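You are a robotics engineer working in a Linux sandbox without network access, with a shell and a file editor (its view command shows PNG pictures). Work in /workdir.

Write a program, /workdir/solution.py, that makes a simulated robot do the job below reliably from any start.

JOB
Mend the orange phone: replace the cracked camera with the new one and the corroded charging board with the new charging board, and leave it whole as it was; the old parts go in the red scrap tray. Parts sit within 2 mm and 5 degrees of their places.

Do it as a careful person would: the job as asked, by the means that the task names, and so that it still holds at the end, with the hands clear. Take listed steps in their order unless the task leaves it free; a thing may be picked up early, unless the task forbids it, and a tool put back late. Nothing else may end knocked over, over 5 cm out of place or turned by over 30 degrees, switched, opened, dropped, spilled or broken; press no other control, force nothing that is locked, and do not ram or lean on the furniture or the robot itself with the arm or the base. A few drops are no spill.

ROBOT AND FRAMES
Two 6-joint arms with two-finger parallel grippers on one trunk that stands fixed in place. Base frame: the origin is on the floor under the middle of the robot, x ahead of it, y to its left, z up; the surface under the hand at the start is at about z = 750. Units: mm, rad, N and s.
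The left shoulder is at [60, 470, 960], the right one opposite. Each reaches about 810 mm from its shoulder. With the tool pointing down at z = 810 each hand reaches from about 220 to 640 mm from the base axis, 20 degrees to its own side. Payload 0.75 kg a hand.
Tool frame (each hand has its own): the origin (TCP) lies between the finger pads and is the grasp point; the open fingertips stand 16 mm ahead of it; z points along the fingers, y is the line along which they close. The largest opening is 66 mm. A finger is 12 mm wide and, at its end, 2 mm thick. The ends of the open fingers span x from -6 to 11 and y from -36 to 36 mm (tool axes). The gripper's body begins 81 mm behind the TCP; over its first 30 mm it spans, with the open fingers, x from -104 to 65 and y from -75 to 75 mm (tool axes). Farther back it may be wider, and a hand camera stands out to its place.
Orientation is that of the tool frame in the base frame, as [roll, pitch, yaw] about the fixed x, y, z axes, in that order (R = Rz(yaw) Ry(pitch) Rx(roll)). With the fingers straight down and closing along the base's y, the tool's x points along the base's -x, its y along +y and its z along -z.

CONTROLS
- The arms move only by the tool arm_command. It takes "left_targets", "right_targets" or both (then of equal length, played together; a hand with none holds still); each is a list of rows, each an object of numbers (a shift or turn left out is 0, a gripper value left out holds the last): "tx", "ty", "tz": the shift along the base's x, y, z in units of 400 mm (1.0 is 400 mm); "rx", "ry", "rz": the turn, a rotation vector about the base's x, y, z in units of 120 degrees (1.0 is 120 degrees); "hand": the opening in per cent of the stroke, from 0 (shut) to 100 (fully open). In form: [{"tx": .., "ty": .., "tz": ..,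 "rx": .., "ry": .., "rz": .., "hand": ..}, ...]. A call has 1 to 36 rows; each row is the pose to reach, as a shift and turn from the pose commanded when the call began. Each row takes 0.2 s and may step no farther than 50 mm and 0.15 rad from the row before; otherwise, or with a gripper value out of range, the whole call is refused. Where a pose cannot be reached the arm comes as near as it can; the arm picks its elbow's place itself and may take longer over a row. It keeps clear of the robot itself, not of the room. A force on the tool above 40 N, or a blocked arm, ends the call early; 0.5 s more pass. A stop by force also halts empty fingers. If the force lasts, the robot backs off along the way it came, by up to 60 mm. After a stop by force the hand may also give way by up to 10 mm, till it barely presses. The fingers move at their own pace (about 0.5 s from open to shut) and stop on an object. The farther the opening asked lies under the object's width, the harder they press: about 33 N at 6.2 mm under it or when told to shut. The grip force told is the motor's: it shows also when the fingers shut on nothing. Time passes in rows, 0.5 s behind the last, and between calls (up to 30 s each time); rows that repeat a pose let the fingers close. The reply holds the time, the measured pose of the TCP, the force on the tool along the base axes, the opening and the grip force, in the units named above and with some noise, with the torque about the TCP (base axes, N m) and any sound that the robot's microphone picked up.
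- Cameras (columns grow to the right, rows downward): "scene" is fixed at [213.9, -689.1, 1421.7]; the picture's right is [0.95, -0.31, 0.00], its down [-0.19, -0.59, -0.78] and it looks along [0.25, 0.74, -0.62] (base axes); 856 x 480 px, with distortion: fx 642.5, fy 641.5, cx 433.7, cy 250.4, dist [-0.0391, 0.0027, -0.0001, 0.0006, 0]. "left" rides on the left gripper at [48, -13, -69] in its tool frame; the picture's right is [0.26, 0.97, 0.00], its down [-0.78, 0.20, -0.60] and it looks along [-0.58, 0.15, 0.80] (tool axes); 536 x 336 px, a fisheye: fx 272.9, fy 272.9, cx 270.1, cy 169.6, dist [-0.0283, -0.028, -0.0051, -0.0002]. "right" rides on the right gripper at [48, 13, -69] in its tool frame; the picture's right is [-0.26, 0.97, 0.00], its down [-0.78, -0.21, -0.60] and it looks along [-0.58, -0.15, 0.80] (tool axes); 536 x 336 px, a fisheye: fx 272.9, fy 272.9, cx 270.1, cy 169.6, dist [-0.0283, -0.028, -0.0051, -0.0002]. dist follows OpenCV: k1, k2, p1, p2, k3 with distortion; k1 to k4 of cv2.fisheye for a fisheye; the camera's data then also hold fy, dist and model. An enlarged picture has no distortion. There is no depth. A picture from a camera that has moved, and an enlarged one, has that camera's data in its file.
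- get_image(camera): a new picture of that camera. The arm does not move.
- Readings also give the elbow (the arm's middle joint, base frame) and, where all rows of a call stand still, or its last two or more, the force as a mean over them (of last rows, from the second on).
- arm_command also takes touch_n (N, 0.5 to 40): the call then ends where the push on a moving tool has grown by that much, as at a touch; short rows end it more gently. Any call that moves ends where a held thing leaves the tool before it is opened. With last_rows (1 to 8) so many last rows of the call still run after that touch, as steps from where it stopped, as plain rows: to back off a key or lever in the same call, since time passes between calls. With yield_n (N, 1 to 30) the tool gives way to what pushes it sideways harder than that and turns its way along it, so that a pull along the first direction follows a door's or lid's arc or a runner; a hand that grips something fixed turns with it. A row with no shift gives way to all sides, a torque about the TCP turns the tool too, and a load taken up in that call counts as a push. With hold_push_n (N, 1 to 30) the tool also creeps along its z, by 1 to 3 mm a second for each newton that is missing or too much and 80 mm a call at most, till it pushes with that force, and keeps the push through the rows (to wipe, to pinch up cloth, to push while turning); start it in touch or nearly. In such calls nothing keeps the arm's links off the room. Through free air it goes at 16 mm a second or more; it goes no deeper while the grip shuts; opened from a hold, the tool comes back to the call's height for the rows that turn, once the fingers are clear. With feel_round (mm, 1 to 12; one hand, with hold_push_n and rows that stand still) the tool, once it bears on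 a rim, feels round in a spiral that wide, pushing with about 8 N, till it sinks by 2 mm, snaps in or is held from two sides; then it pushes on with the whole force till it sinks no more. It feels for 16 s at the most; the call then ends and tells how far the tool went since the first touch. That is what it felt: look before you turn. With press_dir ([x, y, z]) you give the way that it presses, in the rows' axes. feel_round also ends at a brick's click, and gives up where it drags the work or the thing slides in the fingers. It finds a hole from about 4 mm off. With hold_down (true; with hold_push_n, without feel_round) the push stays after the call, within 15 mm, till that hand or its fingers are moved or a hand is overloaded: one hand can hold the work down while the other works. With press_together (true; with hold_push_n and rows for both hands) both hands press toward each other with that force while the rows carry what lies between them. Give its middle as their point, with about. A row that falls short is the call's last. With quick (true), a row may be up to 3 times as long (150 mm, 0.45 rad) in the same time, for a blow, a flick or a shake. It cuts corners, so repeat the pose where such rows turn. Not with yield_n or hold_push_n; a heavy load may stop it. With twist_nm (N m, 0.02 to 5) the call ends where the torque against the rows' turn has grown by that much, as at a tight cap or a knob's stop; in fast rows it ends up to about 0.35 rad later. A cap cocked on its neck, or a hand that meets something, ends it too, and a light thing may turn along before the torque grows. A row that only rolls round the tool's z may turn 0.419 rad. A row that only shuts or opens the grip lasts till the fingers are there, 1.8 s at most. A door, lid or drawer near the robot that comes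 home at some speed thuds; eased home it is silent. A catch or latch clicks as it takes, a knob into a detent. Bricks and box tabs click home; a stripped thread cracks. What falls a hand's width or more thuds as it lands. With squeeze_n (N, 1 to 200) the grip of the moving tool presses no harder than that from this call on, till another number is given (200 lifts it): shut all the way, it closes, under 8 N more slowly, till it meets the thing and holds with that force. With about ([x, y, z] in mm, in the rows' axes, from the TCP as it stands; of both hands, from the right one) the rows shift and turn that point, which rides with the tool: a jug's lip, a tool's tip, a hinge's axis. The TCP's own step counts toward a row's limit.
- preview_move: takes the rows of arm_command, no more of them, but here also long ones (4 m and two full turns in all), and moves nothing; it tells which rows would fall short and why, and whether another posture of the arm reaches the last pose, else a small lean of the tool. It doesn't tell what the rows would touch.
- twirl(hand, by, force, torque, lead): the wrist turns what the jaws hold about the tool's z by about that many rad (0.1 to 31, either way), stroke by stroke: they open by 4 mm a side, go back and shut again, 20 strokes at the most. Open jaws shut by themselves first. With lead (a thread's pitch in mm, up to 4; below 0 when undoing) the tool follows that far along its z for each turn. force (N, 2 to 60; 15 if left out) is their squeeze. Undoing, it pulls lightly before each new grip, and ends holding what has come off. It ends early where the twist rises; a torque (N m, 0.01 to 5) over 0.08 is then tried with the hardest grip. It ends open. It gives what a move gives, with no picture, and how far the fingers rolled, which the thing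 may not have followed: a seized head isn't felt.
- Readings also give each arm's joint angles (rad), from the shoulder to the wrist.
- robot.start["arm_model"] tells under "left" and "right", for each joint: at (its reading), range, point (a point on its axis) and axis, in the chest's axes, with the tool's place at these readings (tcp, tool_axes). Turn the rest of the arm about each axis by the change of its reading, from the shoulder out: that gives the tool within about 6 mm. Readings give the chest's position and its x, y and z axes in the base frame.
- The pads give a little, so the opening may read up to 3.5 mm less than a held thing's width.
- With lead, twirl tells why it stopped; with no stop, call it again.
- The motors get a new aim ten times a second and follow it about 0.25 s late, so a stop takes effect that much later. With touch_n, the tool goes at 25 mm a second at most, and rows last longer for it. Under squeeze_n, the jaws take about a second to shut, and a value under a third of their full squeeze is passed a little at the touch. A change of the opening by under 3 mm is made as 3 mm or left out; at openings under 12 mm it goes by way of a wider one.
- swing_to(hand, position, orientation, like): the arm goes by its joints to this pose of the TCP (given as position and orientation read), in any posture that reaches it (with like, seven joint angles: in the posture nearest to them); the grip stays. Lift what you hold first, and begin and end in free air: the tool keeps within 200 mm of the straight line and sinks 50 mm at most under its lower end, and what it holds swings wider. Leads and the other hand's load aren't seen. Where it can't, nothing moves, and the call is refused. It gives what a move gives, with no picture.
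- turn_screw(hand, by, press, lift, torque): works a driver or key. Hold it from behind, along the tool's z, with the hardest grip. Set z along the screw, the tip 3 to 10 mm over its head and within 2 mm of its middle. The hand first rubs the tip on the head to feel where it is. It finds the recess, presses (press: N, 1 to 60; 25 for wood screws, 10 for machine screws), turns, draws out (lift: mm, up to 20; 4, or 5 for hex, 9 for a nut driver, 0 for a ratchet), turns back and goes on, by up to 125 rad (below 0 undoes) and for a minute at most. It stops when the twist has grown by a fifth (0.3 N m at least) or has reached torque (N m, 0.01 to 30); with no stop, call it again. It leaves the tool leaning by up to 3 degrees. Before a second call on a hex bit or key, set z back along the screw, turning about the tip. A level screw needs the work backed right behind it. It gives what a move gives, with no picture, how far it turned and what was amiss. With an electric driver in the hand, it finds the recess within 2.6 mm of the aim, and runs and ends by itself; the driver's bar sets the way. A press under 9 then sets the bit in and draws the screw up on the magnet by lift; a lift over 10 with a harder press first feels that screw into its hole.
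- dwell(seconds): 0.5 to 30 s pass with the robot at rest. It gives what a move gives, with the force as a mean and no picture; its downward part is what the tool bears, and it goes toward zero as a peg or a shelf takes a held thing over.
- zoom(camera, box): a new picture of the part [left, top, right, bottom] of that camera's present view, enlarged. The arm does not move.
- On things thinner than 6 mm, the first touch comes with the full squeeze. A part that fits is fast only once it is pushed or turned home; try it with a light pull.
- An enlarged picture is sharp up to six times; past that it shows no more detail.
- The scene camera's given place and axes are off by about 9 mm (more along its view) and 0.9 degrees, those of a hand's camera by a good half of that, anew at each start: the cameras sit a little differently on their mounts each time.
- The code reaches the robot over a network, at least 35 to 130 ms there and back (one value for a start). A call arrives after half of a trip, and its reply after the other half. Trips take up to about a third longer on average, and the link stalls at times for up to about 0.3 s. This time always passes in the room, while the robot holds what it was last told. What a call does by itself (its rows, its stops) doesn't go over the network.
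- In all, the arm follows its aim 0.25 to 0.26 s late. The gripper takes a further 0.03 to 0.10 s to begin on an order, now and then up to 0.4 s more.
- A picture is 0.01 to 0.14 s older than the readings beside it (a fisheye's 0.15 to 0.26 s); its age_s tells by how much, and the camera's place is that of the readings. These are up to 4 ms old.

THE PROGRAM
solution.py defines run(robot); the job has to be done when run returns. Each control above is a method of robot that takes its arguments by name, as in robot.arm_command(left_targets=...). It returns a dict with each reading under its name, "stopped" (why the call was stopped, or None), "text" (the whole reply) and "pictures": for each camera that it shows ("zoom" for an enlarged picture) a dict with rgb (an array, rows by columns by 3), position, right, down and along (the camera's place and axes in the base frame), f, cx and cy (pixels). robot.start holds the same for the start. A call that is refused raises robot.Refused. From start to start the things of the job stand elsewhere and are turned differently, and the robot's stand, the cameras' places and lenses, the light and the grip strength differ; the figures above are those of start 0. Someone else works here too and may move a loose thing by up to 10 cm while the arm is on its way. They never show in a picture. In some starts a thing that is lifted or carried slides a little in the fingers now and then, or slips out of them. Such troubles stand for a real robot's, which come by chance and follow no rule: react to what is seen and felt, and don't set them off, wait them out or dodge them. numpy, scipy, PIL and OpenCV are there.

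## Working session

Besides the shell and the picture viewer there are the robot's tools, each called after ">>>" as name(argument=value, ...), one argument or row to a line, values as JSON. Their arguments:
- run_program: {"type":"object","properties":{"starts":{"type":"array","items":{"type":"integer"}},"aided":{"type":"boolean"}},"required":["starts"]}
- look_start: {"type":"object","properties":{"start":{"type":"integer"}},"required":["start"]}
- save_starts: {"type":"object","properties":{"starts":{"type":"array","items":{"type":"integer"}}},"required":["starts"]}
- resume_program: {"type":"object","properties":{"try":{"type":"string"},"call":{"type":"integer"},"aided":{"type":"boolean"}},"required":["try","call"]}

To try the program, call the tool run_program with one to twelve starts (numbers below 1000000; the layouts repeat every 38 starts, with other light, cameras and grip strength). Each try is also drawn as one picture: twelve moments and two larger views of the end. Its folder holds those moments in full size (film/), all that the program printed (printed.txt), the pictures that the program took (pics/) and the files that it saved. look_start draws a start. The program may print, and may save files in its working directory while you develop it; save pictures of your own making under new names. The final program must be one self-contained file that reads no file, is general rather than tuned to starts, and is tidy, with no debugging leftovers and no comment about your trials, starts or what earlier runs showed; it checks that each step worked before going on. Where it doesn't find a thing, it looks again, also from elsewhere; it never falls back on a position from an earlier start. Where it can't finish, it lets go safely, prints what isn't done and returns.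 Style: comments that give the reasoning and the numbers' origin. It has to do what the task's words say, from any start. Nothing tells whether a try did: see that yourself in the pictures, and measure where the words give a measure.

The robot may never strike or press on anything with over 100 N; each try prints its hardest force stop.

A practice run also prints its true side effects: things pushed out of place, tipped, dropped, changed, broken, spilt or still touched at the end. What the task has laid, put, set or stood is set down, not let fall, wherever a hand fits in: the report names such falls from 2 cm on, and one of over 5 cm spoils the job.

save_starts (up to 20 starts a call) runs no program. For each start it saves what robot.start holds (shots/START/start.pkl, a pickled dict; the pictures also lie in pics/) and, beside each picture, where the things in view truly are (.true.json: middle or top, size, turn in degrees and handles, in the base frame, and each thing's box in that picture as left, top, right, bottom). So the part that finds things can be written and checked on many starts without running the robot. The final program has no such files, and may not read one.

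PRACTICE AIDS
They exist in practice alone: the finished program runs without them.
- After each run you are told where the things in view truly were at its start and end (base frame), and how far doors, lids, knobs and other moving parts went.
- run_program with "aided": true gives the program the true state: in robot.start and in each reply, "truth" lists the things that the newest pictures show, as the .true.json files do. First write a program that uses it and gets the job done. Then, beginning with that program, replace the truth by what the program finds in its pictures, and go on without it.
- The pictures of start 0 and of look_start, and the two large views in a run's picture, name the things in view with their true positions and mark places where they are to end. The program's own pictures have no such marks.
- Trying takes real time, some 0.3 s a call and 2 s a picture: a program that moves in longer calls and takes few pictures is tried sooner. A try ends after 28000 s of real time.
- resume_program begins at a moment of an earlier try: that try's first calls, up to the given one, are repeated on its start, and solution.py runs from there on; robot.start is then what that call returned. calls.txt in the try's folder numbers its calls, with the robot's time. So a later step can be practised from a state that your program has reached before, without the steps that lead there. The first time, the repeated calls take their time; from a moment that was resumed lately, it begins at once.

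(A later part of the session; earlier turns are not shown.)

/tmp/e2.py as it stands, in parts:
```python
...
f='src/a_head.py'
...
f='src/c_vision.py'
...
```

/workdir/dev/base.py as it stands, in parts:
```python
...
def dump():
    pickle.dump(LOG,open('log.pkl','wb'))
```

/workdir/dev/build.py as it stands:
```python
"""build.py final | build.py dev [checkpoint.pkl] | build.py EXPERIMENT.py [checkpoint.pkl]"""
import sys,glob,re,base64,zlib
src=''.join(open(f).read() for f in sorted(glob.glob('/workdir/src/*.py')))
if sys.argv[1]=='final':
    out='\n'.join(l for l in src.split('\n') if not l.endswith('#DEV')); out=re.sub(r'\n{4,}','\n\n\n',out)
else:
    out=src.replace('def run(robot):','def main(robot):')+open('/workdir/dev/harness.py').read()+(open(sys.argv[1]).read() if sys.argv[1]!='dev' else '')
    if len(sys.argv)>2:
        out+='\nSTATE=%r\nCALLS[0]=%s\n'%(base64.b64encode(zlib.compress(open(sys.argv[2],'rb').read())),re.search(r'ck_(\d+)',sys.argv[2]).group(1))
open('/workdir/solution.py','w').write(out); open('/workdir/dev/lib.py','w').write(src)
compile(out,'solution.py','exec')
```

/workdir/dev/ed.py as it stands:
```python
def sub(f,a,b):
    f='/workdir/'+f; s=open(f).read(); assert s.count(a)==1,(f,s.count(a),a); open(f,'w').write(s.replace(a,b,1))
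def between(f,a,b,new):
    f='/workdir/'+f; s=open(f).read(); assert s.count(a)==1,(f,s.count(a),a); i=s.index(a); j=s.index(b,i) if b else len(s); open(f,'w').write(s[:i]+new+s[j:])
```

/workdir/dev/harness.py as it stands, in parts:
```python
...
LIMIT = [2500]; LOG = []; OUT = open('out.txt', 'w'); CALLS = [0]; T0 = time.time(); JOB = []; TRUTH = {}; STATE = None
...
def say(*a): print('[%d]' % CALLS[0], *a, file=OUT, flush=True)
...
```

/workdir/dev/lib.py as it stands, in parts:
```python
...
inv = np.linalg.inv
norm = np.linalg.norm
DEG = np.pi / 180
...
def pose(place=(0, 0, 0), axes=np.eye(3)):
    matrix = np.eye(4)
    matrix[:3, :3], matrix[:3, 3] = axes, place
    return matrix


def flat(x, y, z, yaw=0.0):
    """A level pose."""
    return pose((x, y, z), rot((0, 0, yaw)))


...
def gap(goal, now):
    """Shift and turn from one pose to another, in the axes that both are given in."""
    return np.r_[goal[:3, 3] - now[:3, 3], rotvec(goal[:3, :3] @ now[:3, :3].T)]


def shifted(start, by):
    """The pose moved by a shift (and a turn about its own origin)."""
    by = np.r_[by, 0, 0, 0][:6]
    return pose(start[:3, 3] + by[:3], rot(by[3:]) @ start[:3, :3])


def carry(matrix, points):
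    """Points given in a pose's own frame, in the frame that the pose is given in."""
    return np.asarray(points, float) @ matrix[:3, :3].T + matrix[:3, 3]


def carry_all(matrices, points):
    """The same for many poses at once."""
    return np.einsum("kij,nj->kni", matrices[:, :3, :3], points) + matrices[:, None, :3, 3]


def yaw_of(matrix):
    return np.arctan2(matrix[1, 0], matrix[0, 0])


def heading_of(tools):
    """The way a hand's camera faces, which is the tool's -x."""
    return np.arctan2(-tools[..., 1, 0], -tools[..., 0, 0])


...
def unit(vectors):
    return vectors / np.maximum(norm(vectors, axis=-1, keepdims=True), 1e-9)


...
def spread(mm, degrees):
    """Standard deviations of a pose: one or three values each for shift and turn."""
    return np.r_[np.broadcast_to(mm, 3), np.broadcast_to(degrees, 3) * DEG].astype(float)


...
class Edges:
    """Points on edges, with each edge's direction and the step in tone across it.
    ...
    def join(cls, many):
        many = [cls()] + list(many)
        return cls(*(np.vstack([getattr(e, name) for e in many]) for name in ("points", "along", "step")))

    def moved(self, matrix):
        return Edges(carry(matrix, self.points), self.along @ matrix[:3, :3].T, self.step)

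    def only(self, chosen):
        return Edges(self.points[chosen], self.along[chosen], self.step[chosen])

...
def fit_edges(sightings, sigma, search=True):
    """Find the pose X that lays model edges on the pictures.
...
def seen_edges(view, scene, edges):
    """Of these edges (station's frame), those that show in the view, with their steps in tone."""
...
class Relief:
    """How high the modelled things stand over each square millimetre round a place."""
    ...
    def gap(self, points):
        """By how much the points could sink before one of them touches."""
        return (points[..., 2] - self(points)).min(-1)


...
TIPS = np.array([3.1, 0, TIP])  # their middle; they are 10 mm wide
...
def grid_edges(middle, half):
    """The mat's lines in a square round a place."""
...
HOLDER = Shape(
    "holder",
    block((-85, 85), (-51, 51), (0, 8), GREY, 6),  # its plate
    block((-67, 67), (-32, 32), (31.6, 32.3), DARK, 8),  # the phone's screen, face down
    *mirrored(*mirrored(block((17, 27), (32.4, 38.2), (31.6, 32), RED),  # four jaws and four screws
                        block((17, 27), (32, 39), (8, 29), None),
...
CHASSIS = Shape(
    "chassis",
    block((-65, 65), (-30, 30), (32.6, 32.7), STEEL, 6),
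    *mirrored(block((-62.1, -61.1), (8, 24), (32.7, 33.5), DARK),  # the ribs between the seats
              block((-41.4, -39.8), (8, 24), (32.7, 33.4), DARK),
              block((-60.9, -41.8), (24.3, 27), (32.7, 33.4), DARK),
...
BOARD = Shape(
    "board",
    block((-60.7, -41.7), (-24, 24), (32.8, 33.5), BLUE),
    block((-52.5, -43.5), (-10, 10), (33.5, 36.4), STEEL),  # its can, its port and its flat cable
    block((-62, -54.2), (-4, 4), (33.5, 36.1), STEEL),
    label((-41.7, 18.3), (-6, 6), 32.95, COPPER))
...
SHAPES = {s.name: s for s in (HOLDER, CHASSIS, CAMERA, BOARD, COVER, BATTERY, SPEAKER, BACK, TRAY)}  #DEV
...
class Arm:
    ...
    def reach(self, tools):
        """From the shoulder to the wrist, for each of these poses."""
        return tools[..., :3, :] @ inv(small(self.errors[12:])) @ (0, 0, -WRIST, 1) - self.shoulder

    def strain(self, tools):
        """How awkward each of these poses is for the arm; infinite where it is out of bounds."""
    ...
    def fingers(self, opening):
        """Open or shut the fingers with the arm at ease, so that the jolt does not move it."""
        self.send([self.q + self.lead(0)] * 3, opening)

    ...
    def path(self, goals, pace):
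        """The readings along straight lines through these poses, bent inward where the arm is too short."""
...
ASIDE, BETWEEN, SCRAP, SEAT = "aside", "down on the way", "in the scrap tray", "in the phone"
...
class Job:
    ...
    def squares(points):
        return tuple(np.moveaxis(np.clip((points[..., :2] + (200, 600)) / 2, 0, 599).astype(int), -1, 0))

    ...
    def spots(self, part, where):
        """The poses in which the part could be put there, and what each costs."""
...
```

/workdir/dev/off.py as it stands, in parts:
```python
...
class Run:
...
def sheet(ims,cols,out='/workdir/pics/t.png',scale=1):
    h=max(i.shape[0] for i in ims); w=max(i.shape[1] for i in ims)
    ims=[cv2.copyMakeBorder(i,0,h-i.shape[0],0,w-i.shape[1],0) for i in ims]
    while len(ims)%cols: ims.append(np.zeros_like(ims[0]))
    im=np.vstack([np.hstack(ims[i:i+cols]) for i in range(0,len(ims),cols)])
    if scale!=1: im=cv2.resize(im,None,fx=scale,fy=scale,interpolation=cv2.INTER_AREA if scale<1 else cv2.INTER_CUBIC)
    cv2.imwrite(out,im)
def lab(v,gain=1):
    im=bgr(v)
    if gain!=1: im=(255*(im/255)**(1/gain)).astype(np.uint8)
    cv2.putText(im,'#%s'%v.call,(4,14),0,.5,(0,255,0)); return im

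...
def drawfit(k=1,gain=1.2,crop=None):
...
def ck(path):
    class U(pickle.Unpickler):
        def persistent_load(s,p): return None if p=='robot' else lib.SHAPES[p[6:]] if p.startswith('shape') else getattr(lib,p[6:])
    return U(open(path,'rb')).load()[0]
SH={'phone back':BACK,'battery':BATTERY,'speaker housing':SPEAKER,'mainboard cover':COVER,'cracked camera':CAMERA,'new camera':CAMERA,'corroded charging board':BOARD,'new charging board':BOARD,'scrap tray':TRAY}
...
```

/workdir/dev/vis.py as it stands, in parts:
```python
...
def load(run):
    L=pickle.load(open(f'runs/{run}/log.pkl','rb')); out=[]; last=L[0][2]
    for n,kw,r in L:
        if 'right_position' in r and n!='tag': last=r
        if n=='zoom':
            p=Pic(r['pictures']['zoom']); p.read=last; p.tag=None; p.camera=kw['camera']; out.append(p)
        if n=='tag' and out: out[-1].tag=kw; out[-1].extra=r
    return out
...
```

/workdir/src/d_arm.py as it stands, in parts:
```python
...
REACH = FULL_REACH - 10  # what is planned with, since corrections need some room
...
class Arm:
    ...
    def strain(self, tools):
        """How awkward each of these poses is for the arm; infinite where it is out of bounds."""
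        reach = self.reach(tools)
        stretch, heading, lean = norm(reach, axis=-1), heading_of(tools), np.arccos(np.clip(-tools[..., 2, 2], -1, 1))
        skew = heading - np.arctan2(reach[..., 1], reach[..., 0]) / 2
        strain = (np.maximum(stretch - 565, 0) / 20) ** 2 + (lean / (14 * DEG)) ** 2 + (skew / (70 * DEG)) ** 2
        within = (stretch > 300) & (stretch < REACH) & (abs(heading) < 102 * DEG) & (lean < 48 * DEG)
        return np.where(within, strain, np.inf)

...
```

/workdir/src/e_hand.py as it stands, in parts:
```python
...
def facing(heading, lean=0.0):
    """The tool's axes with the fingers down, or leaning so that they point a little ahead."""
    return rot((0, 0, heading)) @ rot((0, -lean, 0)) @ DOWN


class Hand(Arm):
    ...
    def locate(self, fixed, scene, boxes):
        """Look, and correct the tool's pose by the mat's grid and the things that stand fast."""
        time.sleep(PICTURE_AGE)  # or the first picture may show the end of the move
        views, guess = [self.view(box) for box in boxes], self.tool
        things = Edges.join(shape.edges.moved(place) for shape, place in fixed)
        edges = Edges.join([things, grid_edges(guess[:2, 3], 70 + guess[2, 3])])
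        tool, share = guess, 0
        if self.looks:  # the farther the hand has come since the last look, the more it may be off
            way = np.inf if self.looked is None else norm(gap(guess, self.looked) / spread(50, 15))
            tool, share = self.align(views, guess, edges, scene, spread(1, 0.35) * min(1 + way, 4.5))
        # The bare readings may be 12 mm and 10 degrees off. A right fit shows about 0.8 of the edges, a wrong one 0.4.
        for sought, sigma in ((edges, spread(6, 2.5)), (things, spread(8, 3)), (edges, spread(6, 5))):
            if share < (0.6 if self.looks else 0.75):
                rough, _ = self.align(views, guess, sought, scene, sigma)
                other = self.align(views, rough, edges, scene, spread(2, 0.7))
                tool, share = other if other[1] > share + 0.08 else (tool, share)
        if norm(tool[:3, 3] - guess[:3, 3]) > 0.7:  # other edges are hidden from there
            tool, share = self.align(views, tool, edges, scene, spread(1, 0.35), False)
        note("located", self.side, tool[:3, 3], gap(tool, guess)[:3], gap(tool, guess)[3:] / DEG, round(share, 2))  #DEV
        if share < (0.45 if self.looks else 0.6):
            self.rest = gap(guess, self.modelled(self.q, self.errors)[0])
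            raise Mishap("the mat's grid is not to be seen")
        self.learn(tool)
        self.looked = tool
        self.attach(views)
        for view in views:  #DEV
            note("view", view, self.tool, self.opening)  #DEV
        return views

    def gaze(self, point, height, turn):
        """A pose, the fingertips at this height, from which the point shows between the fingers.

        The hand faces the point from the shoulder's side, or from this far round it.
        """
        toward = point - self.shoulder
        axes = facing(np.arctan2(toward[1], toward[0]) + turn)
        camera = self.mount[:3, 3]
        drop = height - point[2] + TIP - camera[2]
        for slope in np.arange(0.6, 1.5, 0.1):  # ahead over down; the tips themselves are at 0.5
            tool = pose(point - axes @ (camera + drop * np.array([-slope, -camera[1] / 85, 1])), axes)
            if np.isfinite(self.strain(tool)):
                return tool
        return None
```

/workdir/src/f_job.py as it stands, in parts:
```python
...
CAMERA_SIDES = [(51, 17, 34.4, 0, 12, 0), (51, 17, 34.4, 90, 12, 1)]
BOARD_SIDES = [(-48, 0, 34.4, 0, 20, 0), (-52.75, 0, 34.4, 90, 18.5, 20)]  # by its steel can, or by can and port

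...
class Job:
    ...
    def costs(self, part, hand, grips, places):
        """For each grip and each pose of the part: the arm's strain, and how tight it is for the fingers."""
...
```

```bash
cd /workdir && ls runs/037_start94/ck_* ; cat > /tmp/v.py <<'E'
import sys; sys.path.insert(0,'/workdir/dev')
from off import *
import glob
R=Run('037_start94')
job=ck(sorted(glob.glob('runs/037_start94/ck_*'),key=lambda f:int(f.split('_')[-1][:-4]))[-1])
hand=job.hands[0]
ims=[]
for call in (507,510,527,530):
    V=[R.views[n] for n in (call-1,call)]
    c,k,name,place,share,scene=[p for p in R.parts if p[0]==call][0]
    scene=[(lib.SHAPES[n],p) for n,p in scene]+[(BOARD,place)]
    tool0=V[0].extra[0]; mount=inv(tool0)@V[0].pose
    things=Edges.join(s.edges.moved(job.phone) for s in (HOLDER,CHASSIS)); grid=grid_edges(tool0[:2,3],70+tool0[2,3])
    for nm,edges in (('both',Edges.join([things,grid])),('grid',grid),('things',things)):
        tool=tool0
        for it in range(3):
            for v in V: v.pose=tool@mount; v.fingers=(v.fingers[0],tool)
            shown=[seen_edges(v,scene+[v.fingers],edges).moved(inv(tool)) for v in V]
            found,share=fit_edges([(v,inv(mount),s) for v,s in zip(V,shown)],spread(1.5,.5),it==0)
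            tool=tool@inv(found)
        g=gap(tool,tool0); print(call,nm,g[:3],g[3:]/DEG,round(share,2),sum(map(len,shown)))
        if call==510 and nm in('both',): ims+=drawfit(1.4)
sheet(ims,2)
E
python3 /tmp/v.py
```

```text
runs/037_start94/ck_156.pkl
runs/037_start94/ck_212.pkl
runs/037_start94/ck_236.pkl
runs/037_start94/ck_262.pkl
runs/037_start94/ck_303.pkl
runs/037_start94/ck_370.pkl
runs/037_start94/ck_51.pkl
runs/037_start94/ck_80.pkl
507 both [0.02 0.04 0.02] [-0.01  0.01 -0.03] 0.65 1093
507 grid [ 0.26 -0.73  1.01] [0.08 0.55 0.21] 0.97 196
507 things [-0.57 -0.68 -0.53] [-0.07 -0.28  0.42] 0.68 893
510 both [-0.   -0.01 -0.05] [-0.13  0.08 -0.06] 0.59 1132
510 grid [-0.01  0.62  2.02] [ 0.4   0.65 -0.23] 0.99 161
510 things [ 0.52 -1.86 -1.15] [-0.09 -0.33  0.61] 0.62 958
527 both [ 0.   -0.06  0.02] [0.02 0.01 0.01] 0.65 1083
527 grid [ 0.21 -0.95  0.98] [0.17 0.49 0.31] 0.98 200
527 things [-0.42 -0.28 -0.47] [-0.27 -0.13  0.19] 0.65 882
530 both [ 0.02  0.02 -0.07] [-0.2   0.13 -0.11] 0.6 1201
530 grid [-0.01  0.56  1.64] [ 0.12  0.58 -0.21] 0.95 155
530 things [ 0.48 -0.69 -0.54] [-0.23  0.01  0.07] 0.63 1047
```

View /workdir/pics/t.png

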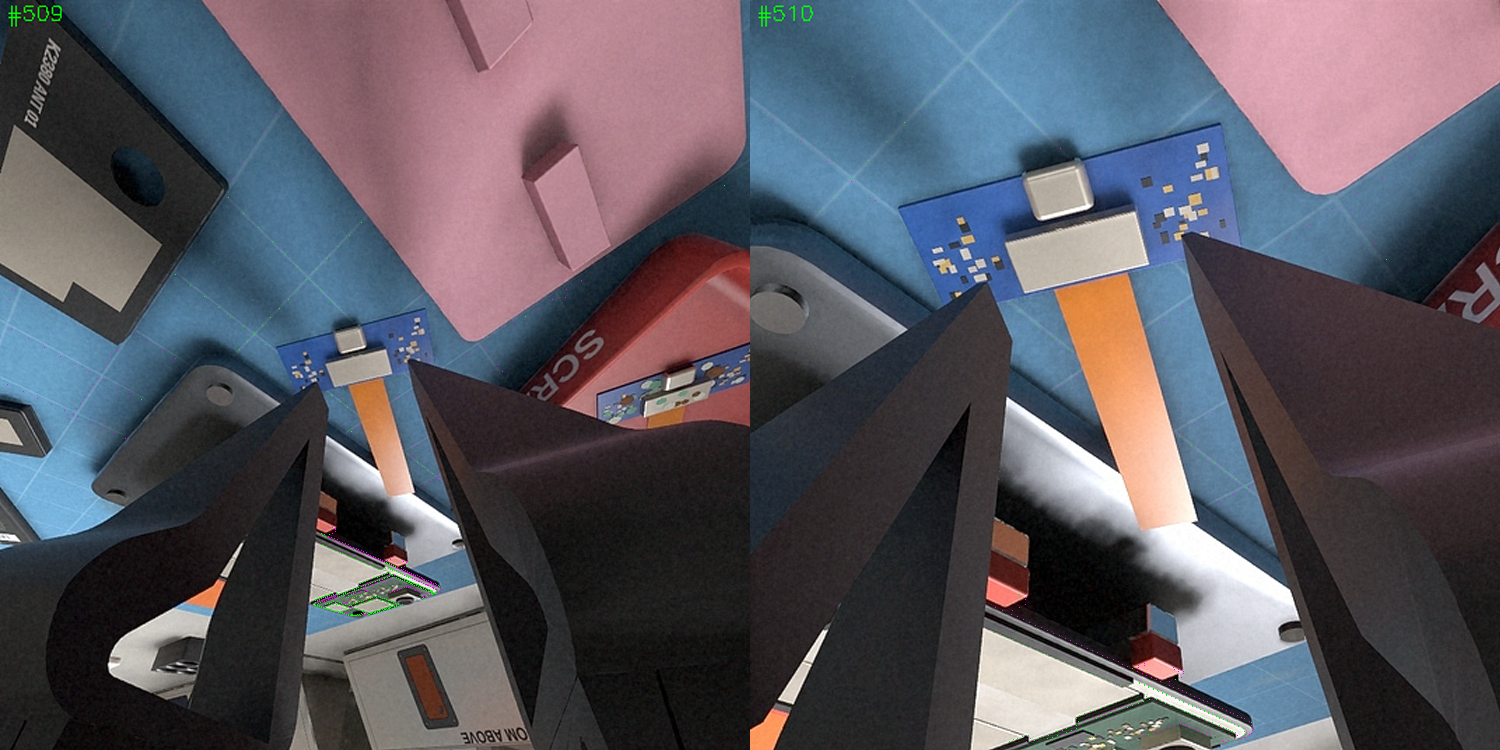

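```bash
cd /workdir && grep -A22 -E "PLAN.*-52.75" runs/037_start{93,95,96,97,98,100,102,103,104}/out.txt | grep -E "PLAN|gripped|MISHAP|laid|sunk" | cut -c1-190 | head -40
cat > /tmp/g.py <<'E'
import sys; sys.path.insert(0,'/workdir/dev')
from off import *
import glob
run=sys.argv[1]
R=Run(run)
job=ck(sorted(glob.glob(f'runs/{run}/ck_*'),key=lambda f:int(f.split('_')[-1][:-4]))[-1])
things=Edges.join(s.edges.moved(job.phone) for s in (HOLDER,CHASSIS))
out=[];done=set()
for c,k,name,place,share,scene in R.parts:
    if k not in('see','load') or c in done or c-1 not in R.views or c not in R.views or not R.views[c].known: continue
    done.add(c); V=[R.views[n] for n in (c-1,c)]
    scene=[(lib.SHAPES[n],p) for n,p in scene]+[(SH[name],place)]
    fixed=[(s,p) for s,p in scene if np.allclose(p,job.phone)]
    things=Edges.join(s.edges.moved(p) for s,p in fixed)
    tool0=V[0].extra[0]; mount=inv(tool0)@V[0].pose; cam=V[0].pose[:3,3].copy()
    grid=grid_edges(tool0[:2,3],70+tool0[2,3]); res={}
    d=cam-things.points; el=np.degrees(np.arctan2(d[:,2],norm(d[:,:2],axis=1)))
    for nm,edges in (('both',Edges.join([things,grid])),('grid',grid),('25',Edges.join([things.only(el>25),grid])),('30',Edges.join([things.only(el>30),grid])),('35',Edges.join([things.only(el>35),grid]))):
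        tool=tool0
        for it in range(2):
            for v in V: v.pose=tool@mount; v.fingers=(v.fingers[0],tool)
            shown=[seen_edges(v,scene+[v.fingers],edges).moved(inv(tool)) for v in V]
            found,sh=fit_edges([(v,inv(mount),s) for v,s in zip(V,shown)],spread(1.5,.5),False)
            tool=tool@inv(found)
        res[nm]=(gap(tool@pose(TIPS),tool0@pose(TIPS)),sh,sum(map(len,shown)))
    out.append((run,c,k,name,carry(inv(job.phone)@tool0,TIPS),res))
pickle.dump(out,open(f'/tmp/g_{run}.pkl','wb'))
E
time (printf "%s\n" 037_start94 037_start96 037_start97 037_start100 036_start60 036_start61| xargs -P2 -n1 python3 /tmp/g.py)
```

```text
runs/037_start95/out.txt:[393] PLAN in the phone right grip [-52.75   0.  ] 90 lean 0 new charging board [-21.85  -0.    32.8 ] yaw 0.0 tilt 0.0 off [ 0. -0.  0.]  23.7
runs/037_start95/out.txt-[404] gripped 16.9 [-0.01  0.3  -0.51]
runs/037_start95/out.txt-[414] MISHAP dropped on purpose
Still running in the background as job /tmp/bash_jobs.1000/716244a9a9d6 (pid 13677).
```

```bash
cd /workdir && sed -n '/PLAN.*-52.75/,+30p' runs/037_start95/out.txt | cut -c1-170 | head -24; cat > /tmp/h.py <<'E'
import pickle,glob,numpy as np
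np.set_printoptions(precision=2,suppress=True,linewidth=200)
A=sum((pickle.load(open(f,'rb')) for f in glob.glob('/tmp/g_0*.pkl')),[])
def zone(t):
    if abs(t[0])<67 and abs(t[1])<32: return 'phone'
    if abs(t[0])<110 and abs(t[1])<95: return 'beside'
    if t[1]>110: return 'pad/tray'
    return 'mat'
for z in ('phone','beside','pad/tray','mat'):
    B=[a for a in A if zone(a[4])==z]; print(z,len(B))
    for nm in ('25','30','35','grid'):
        d=np.array([a[5][nm][0][:3]-a[5]['both'][0][:3] for a in B]); print('  ',nm,'vs both rms',np.sqrt((d**2).mean(0)),'max',abs(d).max(0),'n',np.percentile([a[5][nm][2] for a in B],[0,10,50]),'share',np.percentile([a[5][nm][1] for a in B],[0,10,50]))
    G=[a for a in B if a[5]['grid'][2]>150 and a[5]['grid'][1]>.85]
    for nm in ('both','25','30','35'):
        d=np.array([a[5][nm][0][:3]-a[5]['grid'][0][:3] for a in G]); print('  ',nm,'vs grid',len(G),'rms',np.sqrt((d**2).mean(0)),'max',abs(d).max(0))
E
python3 /tmp/h.py
```

```text
[393] PLAN in the phone right grip [-52.75   0.  ] 90 lean 0 new charging board [-21.85  -0.    32.8 ] yaw 0.0 tilt 0.0 off [ 0. -0.  0.]  23.7
[397] located right [402.72 -33.74  49.25] [ 0.08 -0.14  0.24] [ 0.01  0.02 -0.13] 0.89
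[397] see new charging board [-18.91  51.19   7.86] yaw -0.6 tilt 1.8 |true [-19.  51.   8.] -1 0 0.87
[400] located right [403.75 -32.33  38.36] [-0.13 -0.23 -0.16] [-0.01  0.08  0.1 ] 0.87
[400] see new charging board [-18.95  51.22   7.82] yaw -0.6 tilt 1.8 |true [-19.  51.   8.] -1 0 0.84
[401]       settle 0 [0.42 0.5  0.71] [ 0.1   0.13 -0.07]
[402]    down [-0.1  -0.4   0.88] [ 0.22 -0.41  0.08]
[403]       settle 1 [ 1.18  1.42 -0.09] [ 0.12  0.11 -0.09]
[404] gripped 16.9 [-0.01  0.3  -0.51]
[406] located right [401.33 -34.25  25.1 ] [-0.04  0.25  0.11] [ 0.17 -0.38  0.  ] 0.82
[406] load new charging board [-20.06  51.58   7.78] yaw -0.6 tilt 1.9 |true [-20.  51.   8.] -1 0 0.86 [-0.3   0.05  0.04 -0.27  0.34 -0.06]
[411] located right [401.06 -20.4   37.23] [ 0.21 -0.06  0.33] [-0.02  0.14 -0.11] 0.84
[411] load new charging board [-20.38  65.36  19.65] yaw -1.0 tilt 0.9 |true [-21.  65.  20.] -1 0 0.82 [ 0.19 -0.05  0.17  0.49  0.79 -0.13]
[412] DROP new charging board [-21.74  62.36  44.44] yaw 0
[414] MISHAP dropped on purpose
[421] located right [414.39 -27.69  83.83] [-0.16  0.18 -0.81] [-0.12  0.04 -0.06] 0.82
[424] located right [423.85 -41.48  83.99] [0.2  0.09 0.05] [-0.1   0.13  0.13] 0.88
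[424] spot new charging board [-19.64  62.35  12.81] yaw -4.4 tilt 17.3 |true [-20.  63.   0.] -7 18 0.94 0.91
[424] spot new charging board [-19.64  62.35  12.82] yaw -4.4 tilt 17.3 |true [-20.  63.   0.] -7 18 0.94 0.90
[424] spot new charging board [-19.64  62.35  12.82] yaw -4.4 tilt 17.3 |true [-20.  63.   0.] -7 18 0.94 0.89
[424] spot new charging board [ 8.11 74.   19.14] yaw 86.8 tilt 25.4 |true [-20.  63.   0.] -7 18 0.28 0.57
[424] spot new charging board [ 6.3  63.39 24.64] yaw 33.7 tilt 33.4 |true [-20.  63.   0.] -7 18 0.14 0.53
[424] spot new charging board [-19.91  62.63  12.99] yaw -4.6 tilt 17.9 |true [-20.  63.   0.] -7 18 0.89 0.89
[424] spot new charging board [-19.91  62.63  12.98] yaw -4.6 tilt 17.9 |true [-20.  63.   0.] -7 18 0.89 0.89
phone 251
   25 vs both rms [0.   0.   0.01] max [0.03 0.01 0.06] n [ 348.  596. 1636.] share [0.76 0.81 0.87]
   30 vs both rms [0.01 0.   0.01] max [0.09 0.02 0.09] n [ 348.  596. 1589.] share [0.76 0.81 0.88]
   35 vs both rms [0.03 0.01 0.02] max [0.14 0.07 0.1 ] n [ 348.  596. 1475.] share [0.76 0.82 0.89]
   grid vs both rms [0.14 0.13 0.17] max [0.43 0.38 0.47] n [109. 226. 399.] share [0.74 0.81 0.92]
   both vs grid 191 rms [0.13 0.13 0.16] max [0.43 0.38 0.42]
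   25 vs grid 191 rms [0.13 0.13 0.16] max [0.43 0.38 0.42]
   30 vs grid 191 rms [0.14 0.13 0.16] max [0.46 0.38 0.42]
   35 vs grid 191 rms [0.14 0.14 0.16] max [0.47 0.37 0.42]
beside 144
   25 vs both rms [0.14 0.22 0.57] max [0.6  1.   2.09] n [115.  205.2 610.5] share [0.52 0.7  0.84]
   30 vs both rms [0.13 0.24 0.71] max [0.53 0.94 2.19] n [115.  166.3 450. ] share [0.61 0.76 0.87]
   35 vs both rms [0.13 0.25 0.76] max [0.53 0.92 2.19] n [115. 161. 371.] share [0.61 0.78 0.88]
   grid vs both rms [0.17 0.25 0.76] max [0.53 0.92 2.19] n [ 89.  153.3 221. ] share [0.61 0.9  0.95]
   both vs grid 128 rms [0.16 0.26 0.75] max [0.46 0.92 2.19]
   25 vs grid 128 rms [0.18 0.11 0.47] max [0.74 0.43 2.31]
   30 vs grid 128 rms [0.15 0.1  0.42] max [0.38 0.29 2.12]
   35 vs grid 128 rms [0.13 0.09 0.27] max [0.36 0.42 1.22]
pad/tray 68
   25 vs both rms [0.04 0.08 0.07] max [0.13 0.28 0.29] n [ 64.  144.5 253.5] share [0.65 0.78 0.85]
   30 vs both rms [0.04 0.09 0.06] max [0.15 0.31 0.24] n [ 64.  140.7 236.5] share [0.65 0.81 0.86]
   35 vs both rms [0.04 0.08 0.09] max [0.15 0.48 0.56] n [ 64.  140.7 231.5] share [0.65 0.82 0.86]
   grid vs both rms [0.04 0.11 0.1 ] max [0.16 0.73 0.56] n [ 64.  140.7 229.5] share [0.76 0.82 0.86]
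   both vs grid 40 rms [0.05 0.13 0.11] max [0.16 0.73 0.56]
   25 vs grid 40 rms [0.04 0.15 0.12] max [0.16 0.73 0.56]
   30 vs grid 40 rms [0.03 0.14 0.1 ] max [0.16 0.73 0.56]
   35 vs grid 40 rms [0.03 0.15 0.14] max [0.16 0.73 0.72]
mat 143
   25 vs both rms [0.05 0.05 0.15] max [0.23 0.25 0.74] n [213.  281.6 424. ] share [0.69 0.78 0.87]
   30 vs both rms [0.06 0.07 0.16] max [0.23 0.46 0.69] n [147.  276.2 402. ] share [0.66 0.79 0.88]
   35 vs both rms [0.07 0.06 0.17] max [0.26 0.39 0.69] n [ 91.  276.2 396. ] share [0.64 0.8  0.88]
   grid vs both rms [0.06 0.08 0.2 ] max [0.23 0.33 0.69] n [ 77.  255.2 380. ] share [0.79 0.84 0.9 ]
   both vs grid 119 rms [0.06 0.08 0.16] max [0.23 0.33 0.49]
   25 vs grid 119 rms [0.04 0.08 0.12] max [0.17 0.33 0.49]
   30 vs grid 119 rms [0.03 0.07 0.11] max [0.16 0.33 0.49]
   35 vs grid 119 rms [0.03 0.07 0.11] max [0.16 0.33 0.49]
```

```bash
cd /workdir && python3 - <<'E'
import sys; sys.path.insert(0,'dev')
from ed import sub
sub('src/e_hand.py','''        things = Edges.join(shape.edges.moved(place) for shape, place in fixed)
''','''        things = Edges.join(shape.edges.moved(place) for shape, place in fixed)
        # Seen flatter than 35 degrees, the phone's edges crowd together and mislead the fit by up to 2 mm.
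        things = things.only(unit(views[0].pose[:3, 3] - things.points)[:, 2] > np.sin(35 * DEG))
''')
sub('src/f_job.py','(-52.75, 0, 34.4, 90, 18.5, 20)]','(-52.5, 0, 34.4, 90, 18, 20)]')
E
python3 dev/build.py dev; ls runs/037_start101/ck_*; cat > /tmp/v.py <<'E'
import sys; sys.path.insert(0,'/workdir/dev')
from off import *
import glob
R=Run('037_start101')
job=ck(sorted(glob.glob('runs/037_start101/ck_*'),key=lambda f:int(f.split('_')[-1][:-4]))[-1])
c,k,name,place,share,scene=[p for p in R.parts if p[0]==301 and p[1]=='inspected'][0]
part=job.old_board; part.place=place
for h in job.hands:
    print(h.side, h.shoulder)
    st=job.costs(part,h,part.grips,place[None])[:,0]
    for g,s in zip(part.grips,st):
        t=place@g.tool
        print(g.frame[:2,3],round(yaw_of(g.frame)/DEG),'lean %.0f'%(np.arccos(-g.tool[2,2])/DEG),'stretch %.0f head %.0f tilt %.0f'%(norm(h.reach(t)),heading_of(t)/DEG,np.arccos(-t[2,2])/DEG),'strain %.1f cost %.1f'%(h.strain(t),s))
sheet([lab(R.views[k]) for k in (297,298,300,301) if k in R.views],2)
E
python3 /tmp/v.py
```

```text
runs/037_start101/ck_134.pkl
runs/037_start101/ck_160.pkl
runs/037_start101/ck_190.pkl
runs/037_start101/ck_219.pkl
runs/037_start101/ck_259.pkl
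runs/037_start101/ck_51.pkl
runs/037_start101/ck_77.pkl
right [  60.77 -490.24  206.94]
[-48.   0.] 0 lean 0 stretch 623 head -75 tilt 35 strain inf cost inf
[-48.   0.] 0 lean 6 stretch 635 head -75 tilt 41 strain inf cost inf
[-48.   0.] 0 lean 12 stretch 647 head -75 tilt 47 strain inf cost inf
[-48.   0.] 0 lean 18 stretch 659 head -75 tilt 53 strain inf cost inf
[-48.   0.] 0 lean 24 stretch 669 head -75 tilt 59 strain inf cost inf
[-48.   0.] 0 lean 30 stretch 679 head -75 tilt 65 strain inf cost inf
[-48.   0.] 180 lean 0 stretch 626 head 105 tilt 35 strain inf cost inf
[-48.   0.] 180 lean 6 stretch 614 head 105 tilt 29 strain inf cost inf
[-48.   0.] 180 lean 12 stretch 601 head 105 tilt 23 strain inf cost inf
[-48.   0.] 180 lean 18 stretch 589 head 105 tilt 17 strain inf cost inf
[-48.   0.] 180 lean 24 stretch 577 head 105 tilt 11 strain inf cost inf
[-48.   0.] 180 lean 30 stretch 565 head 105 tilt 5 strain inf cost inf
[-52.75   0.  ] 90 lean 0 stretch 630 head 15 tilt 35 strain inf cost inf
[-52.75   0.  ] 90 lean 6 stretch 613 head 18 tilt 35 strain inf cost inf
[-52.75   0.  ] 90 lean 12 stretch 597 head 22 tilt 36 strain inf cost inf
[-52.75   0.  ] 90 lean 18 stretch 580 head 25 tilt 39 strain 8.2 cost 89.9
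[-52.75   0.  ] 90 lean 24 stretch 563 head 29 tilt 41 strain 8.7 cost 90.5
[-52.75   0.  ] 90 lean 30 stretch 546 head 33 tilt 45 strain 10.2 cost 98.0
[-52.75   0.  ] -90 lean 0 stretch 625 head -165 tilt 35 strain inf cost inf
[-52.75   0.  ] -90 lean 6 stretch 641 head -168 tilt 35 strain inf cost inf
[-52.75   0.  ] -90 lean 12 stretch 657 head -172 tilt 36 strain inf cost inf
[-52.75   0.  ] -90 lean 18 stretch 671 head -175 tilt 38 strain inf cost inf
[-52.75   0.  ] -90 lean 24 stretch 686 head -179 tilt 41 strain inf cost inf
[-52.75   0.  ] -90 lean 30 stretch 699 head 177 tilt 44 strain inf cost inf
left [ 60.  469.8 210.1]
[-48.   0.] 0 lean 0 stretch 568 head -75 tilt 35 strain 6.6 cost 6.6
[-48.   0.] 0 lean 6 stretch 552 head -75 tilt 41 strain 8.9 cost 8.9
[-48.   0.] 0 lean 12 stretch 538 head -75 tilt 47 strain 11.6 cost 11.6
[-48.   0.] 0 lean 18 stretch 527 head -75 tilt 53 strain inf cost inf
[-48.   0.] 0 lean 24 stretch 518 head -75 tilt 59 strain inf cost inf
[-48.   0.] 0 lean 30 stretch 512 head -75 tilt 65 strain inf cost inf
[-48.   0.] 180 lean 0 stretch 563 head 105 tilt 35 strain inf cost inf
[-48.   0.] 180 lean 6 stretch 579 head 105 tilt 29 strain inf cost inf
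[-48.   0.] 180 lean 12 stretch 597 head 105 tilt 23 strain inf cost inf
[-48.   0.] 180 lean 18 stretch 616 head 105 tilt 17 strain inf cost inf
[-48.   0.] 180 lean 24 stretch 635 head 105 tilt 11 strain inf cost inf
[-48.   0.] 180 lean 30 stretch 656 head 105 tilt 5 strain inf cost inf
[-52.75   0.  ] 90 lean 0 stretch 563 head 15 tilt 35 strain 6.5 cost 88.0
[-52.75   0.  ] 90 lean 6 stretch 555 head 18 tilt 35 strain 6.7 cost 88.3
[-52.75   0.  ] 90 lean 12 stretch 549 head 22 tilt 36 strain 7.3 cost 88.9
[-52.75   0.  ] 90 lean 18 stretch 545 head 25 tilt 39 strain 8.2 cost 89.9
[-52.75   0.  ] 90 lean 24 stretch 544 head 29 tilt 41 strain 9.5 cost 91.2
[-52.75   0.  ] 90 lean 30 stretch 545 head 33 tilt 45 strain 11.0 cost 98.8
[-52.75   0.  ] -90 lean 0 stretch 561 head -165 tilt 35 strain inf cost inf
[-52.75   0.  ] -90 lean 6 stretch 570 head -168 tilt 35 strain inf cost inf
[-52.75   0.  ] -90 lean 12 stretch 581 head -172 tilt 36 strain inf cost inf
[-52.75   0.  ] -90 lean 18 stretch 593 head -175 tilt 38 strain inf cost inf
[-52.75   0.  ] -90 lean 24 stretch 608 head -179 tilt 41 strain inf cost inf
[-52.75   0.  ] -90 lean 30 stretch 623 head 177 tilt 44 strain inf cost inf
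```

View /workdir/pics/t.png

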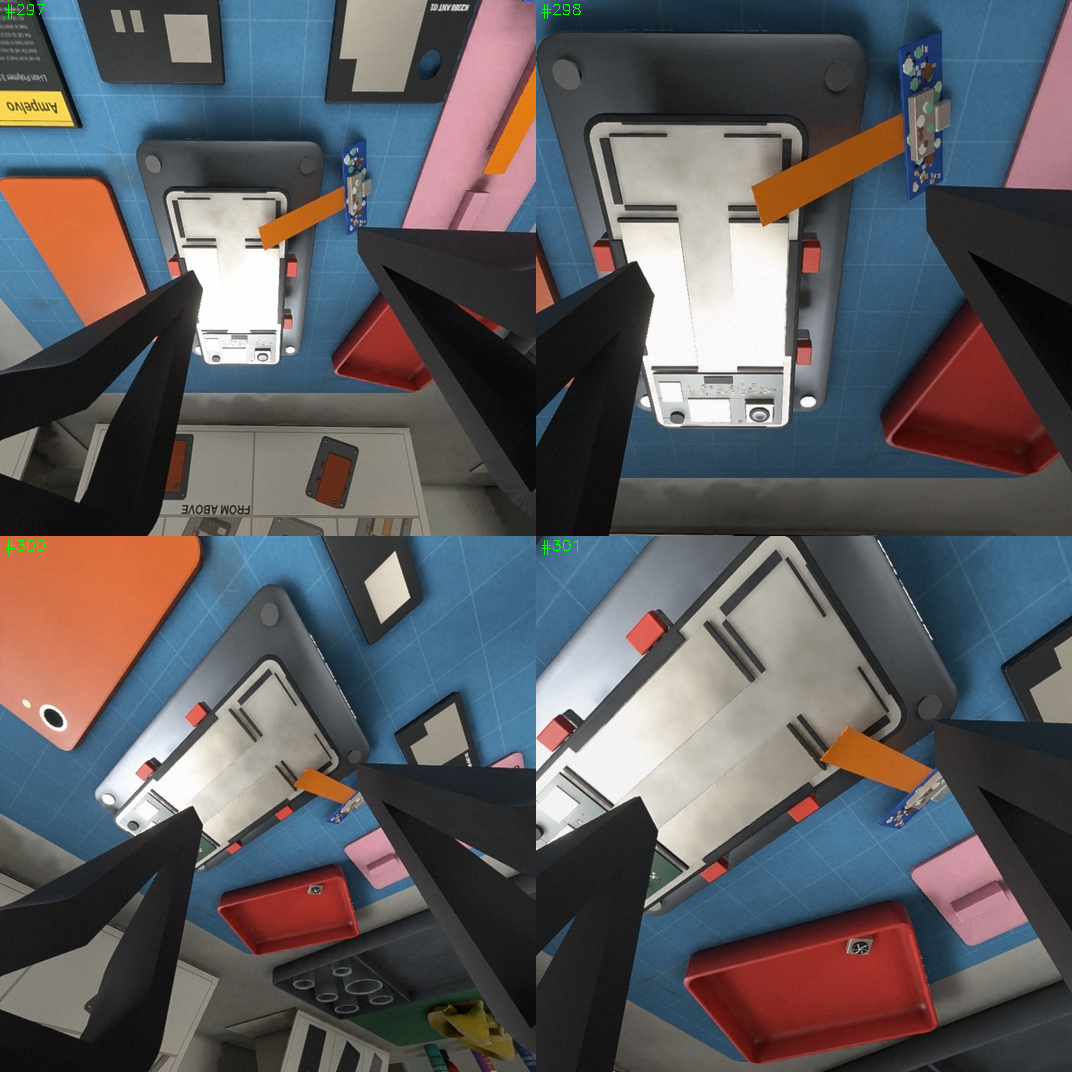

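```bash
cd /workdir && cat >> /tmp/v.py <<'E'
stops,liking=job.spots(part,BETWEEN); print(len(stops))
feet=carry_all(stops,part.shape.foot[None])[:,0]
T=np.array([job.costs(part,h,part.grips,stops) for h in job.hands])
print('left lean<=12',np.isfinite(T[1,:3]).sum(1),'left any',np.isfinite(T[1]).any(0).sum())
im=np.zeros((600,600,3),np.uint8); im[job.mat>0]=(200,140,60); im[job.mat<0]=(60,60,60)
rel=Relief(job.scene(part),job.phone[:3,3]); g=np.stack(np.meshgrid(np.arange(600)*2-200,np.arange(600)*2-600,indexing='ij'),-1).astype(float)
im[rel(g)>0]=(0,120,255)
for f,l in zip(feet,np.isfinite(T[1,:3]).any(0)): cv2.circle(im,job.squares(f)[::-1],1,(0,255,0) if l else (0,0,255),-1)
for h in job.hands: cv2.circle(im,tuple(int(v) for v in job.squares(h.shoulder)[::-1]),295,(255,255,255))
cv2.imwrite('/workdir/pics/t.png',cv2.resize(im[::-1,::-1][100:500],None,fx=2,fy=2,interpolation=cv2.INTER_NEAREST))
E
python3 /tmp/v.py | tail -2
```

```text
11
left lean<=12 [0 0 0] left any 3
```

View /workdir/pics/t.png

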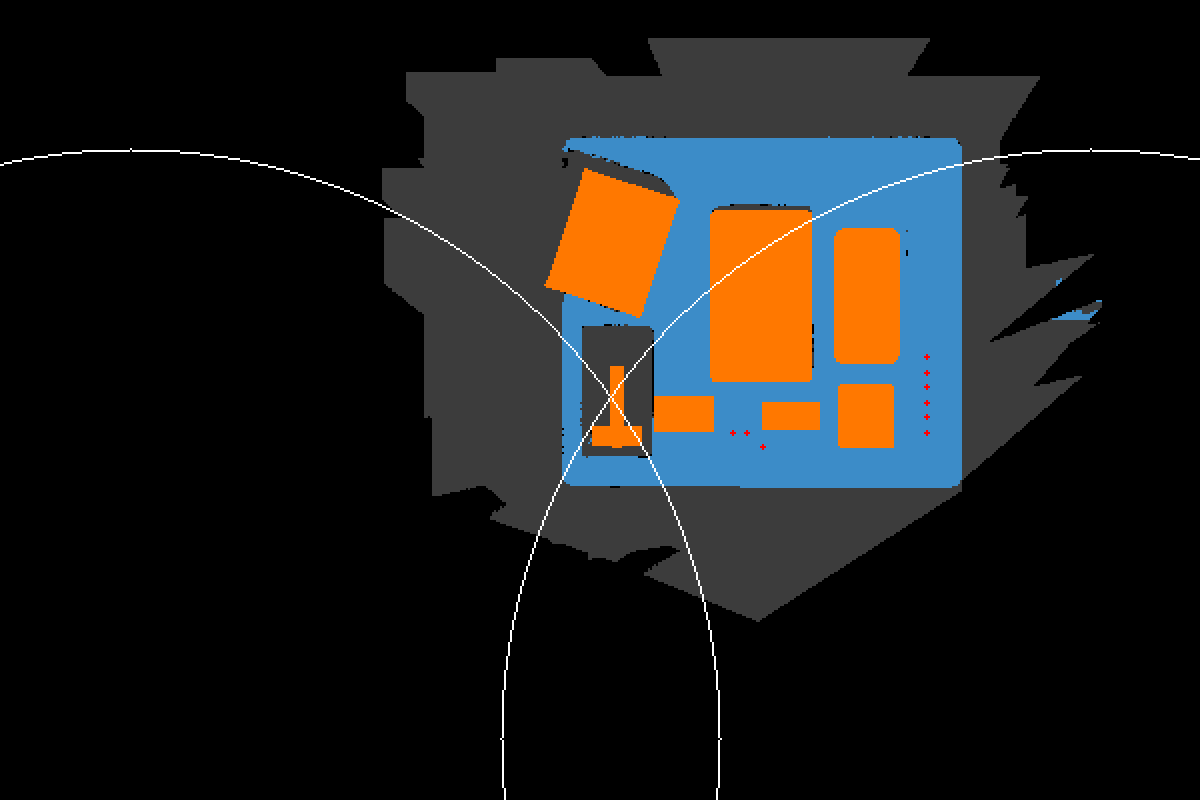

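```bash
cd /workdir && python3 - <<'E'
import sys; sys.path.insert(0,'dev')
from ed import sub
sub('src/d_arm.py','''        within = (stretch > 300) & (stretch < REACH) & (abs(heading) < 102 * DEG) & (lean < 48 * DEG)
''','''        strain += np.maximum(300 - stretch, 0) / 10  # folded this far, the arm nearly lines up forearm and tool
        within = (stretch > 180) & (stretch < REACH) & (abs(heading) < 102 * DEG) & (lean < 48 * DEG)
''')
sub('src/e_hand.py','''        toward = point - self.shoulder
        axes = facing(np.arctan2(toward[1], toward[0]) + turn)
''','''        toward = (point - self.shoulder)[:2]
        lean = np.clip((norm(toward) - 340) / 5, -25, 0) * DEG  # back, near the shoulder, to keep the wrist out
        axes = facing(np.arctan2(toward[1], toward[0]) + turn, lean)
''')
E
cat > dev/near.py <<'E'


# ---- experiment: lay the lids close to the right shoulder and forget where they are
_rng = np.random.default_rng(); _spots = Job.spots; _bring = Job.bring; _costs = Job.costs; LIMIT[0] = 1200
def _nspots(s, part, where):
    if where != ASIDE or part is s.back: return _spots(s, part, where)
    sh = s.hands[0].shoulder; ok = []
    for _ in range(400):
        d, a = _rng.uniform(195, 270), _rng.uniform(-10, 55) * DEG
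        foot = np.r_[sh[:2] + d * np.array([np.cos(a), np.sin(a)]), 0]
        rel = foot - s.phone[:3, 3]
        if rel[0] < -215 or rel[1] < -225: continue
        place = flat(*foot, _rng.choice([0, 30, -30, 60]) * DEG) @ pose(-part.shape.foot)
        if Relief(s.scene(part), foot, 14)(carry(place, part.shape.sole)).max() < 1 and Relief(s.scene(part), foot, 14)(foot) < 1: ok.append(place); break
    return (np.array(ok), np.zeros(len(ok))) if ok else _spots(s, part, where)
def _nbring(s, part, where):
    if where == SEAT and part in s.lids and part.place is not s.phone:
        a = _rng.uniform(0, 1.5); say('FORGET', part.name, part.middle, norm((part.middle - s.hands[0].shoulder)[:2]))
        part.place = shifted(part.place, (90 * np.cos(a), 90 * np.sin(a), 0)); part.sure = False
    _bring(s, part, where)
Job.spots = _nspots; Job.bring = _nbring
Job.steps = lambda s: [(p, ASIDE) for p in s.lids] + [(p, SEAT) for p in s.lids[::-1]]
Job.review = lambda s: None
E
python3 dev/build.py dev/near.py; python3 - <<'E'
import glob,json
import re
for n in range(0,30):
    for m in (n,n+38,n+76,n+114):
        fs=glob.glob(f'/workdir/runs/*_start{m}/out.txt')
        L=[l for f in fs for l in open(f) if '] phone [' in l]
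        if L: print(n,L[-1].split('phone')[1][:28]); break
E
```

```text
0  [452.59 -87.43  -0.  ] 0.00
1  [ 502.54 -137.34   -0.  ] 0
2  [ 452.53 -112.3    -0.  ] -
3  [502.65 -87.37  -0.  ] 0.00
4  [ 452.53 -187.11   -0.  ] -
5  [ 452.74 -187.17   -0.  ] -
6  [ 452.57 -187.28   -0.  ] -
7  [452.57 -87.41  -0.  ] 0.06
8  [452.61 -87.44  -0.  ] 0.07
9  [452.66 -87.38  -0.  ] -0.0
10  [452.81 -87.45  -0.  ] 0.01
11  [ 452.49 -137.33   -0.  ] -
12  [ 502.59 -137.36   -0.  ] 0
13  [ 502.71 -137.39   -0.  ] 0
14  [452.66 -87.42  -0.  ] -0.0
15  [452.72 -87.34  -0.  ] 0.03
16  [452.51 -87.41  -0.  ] 0.00
17  [452.37 -87.34  -0.  ] 0.07
18  [452.61 -87.29  -0.  ] -0.0
19  [452.59 -87.39  -0.  ] 0.08
20  [ 452.6  -137.34   -0.  ] 0
21  [ 452.75 -187.19   -0.  ] -
22  [ 502.57 -137.28   -0.  ] -
23  [ 452.65 -187.4    -0.  ] 0
24  [452.51 -87.34  -0.  ] -0.0
25  [ 502.81 -162.47   -0.  ] 0
26  [ 502.67 -187.38   -0.  ] -
27  [ 452.62 -187.34   -0.  ] -
28  [452.77 -87.46  -0.  ] 0.09
29  [ 502.47 -137.31   -0.  ] -
```

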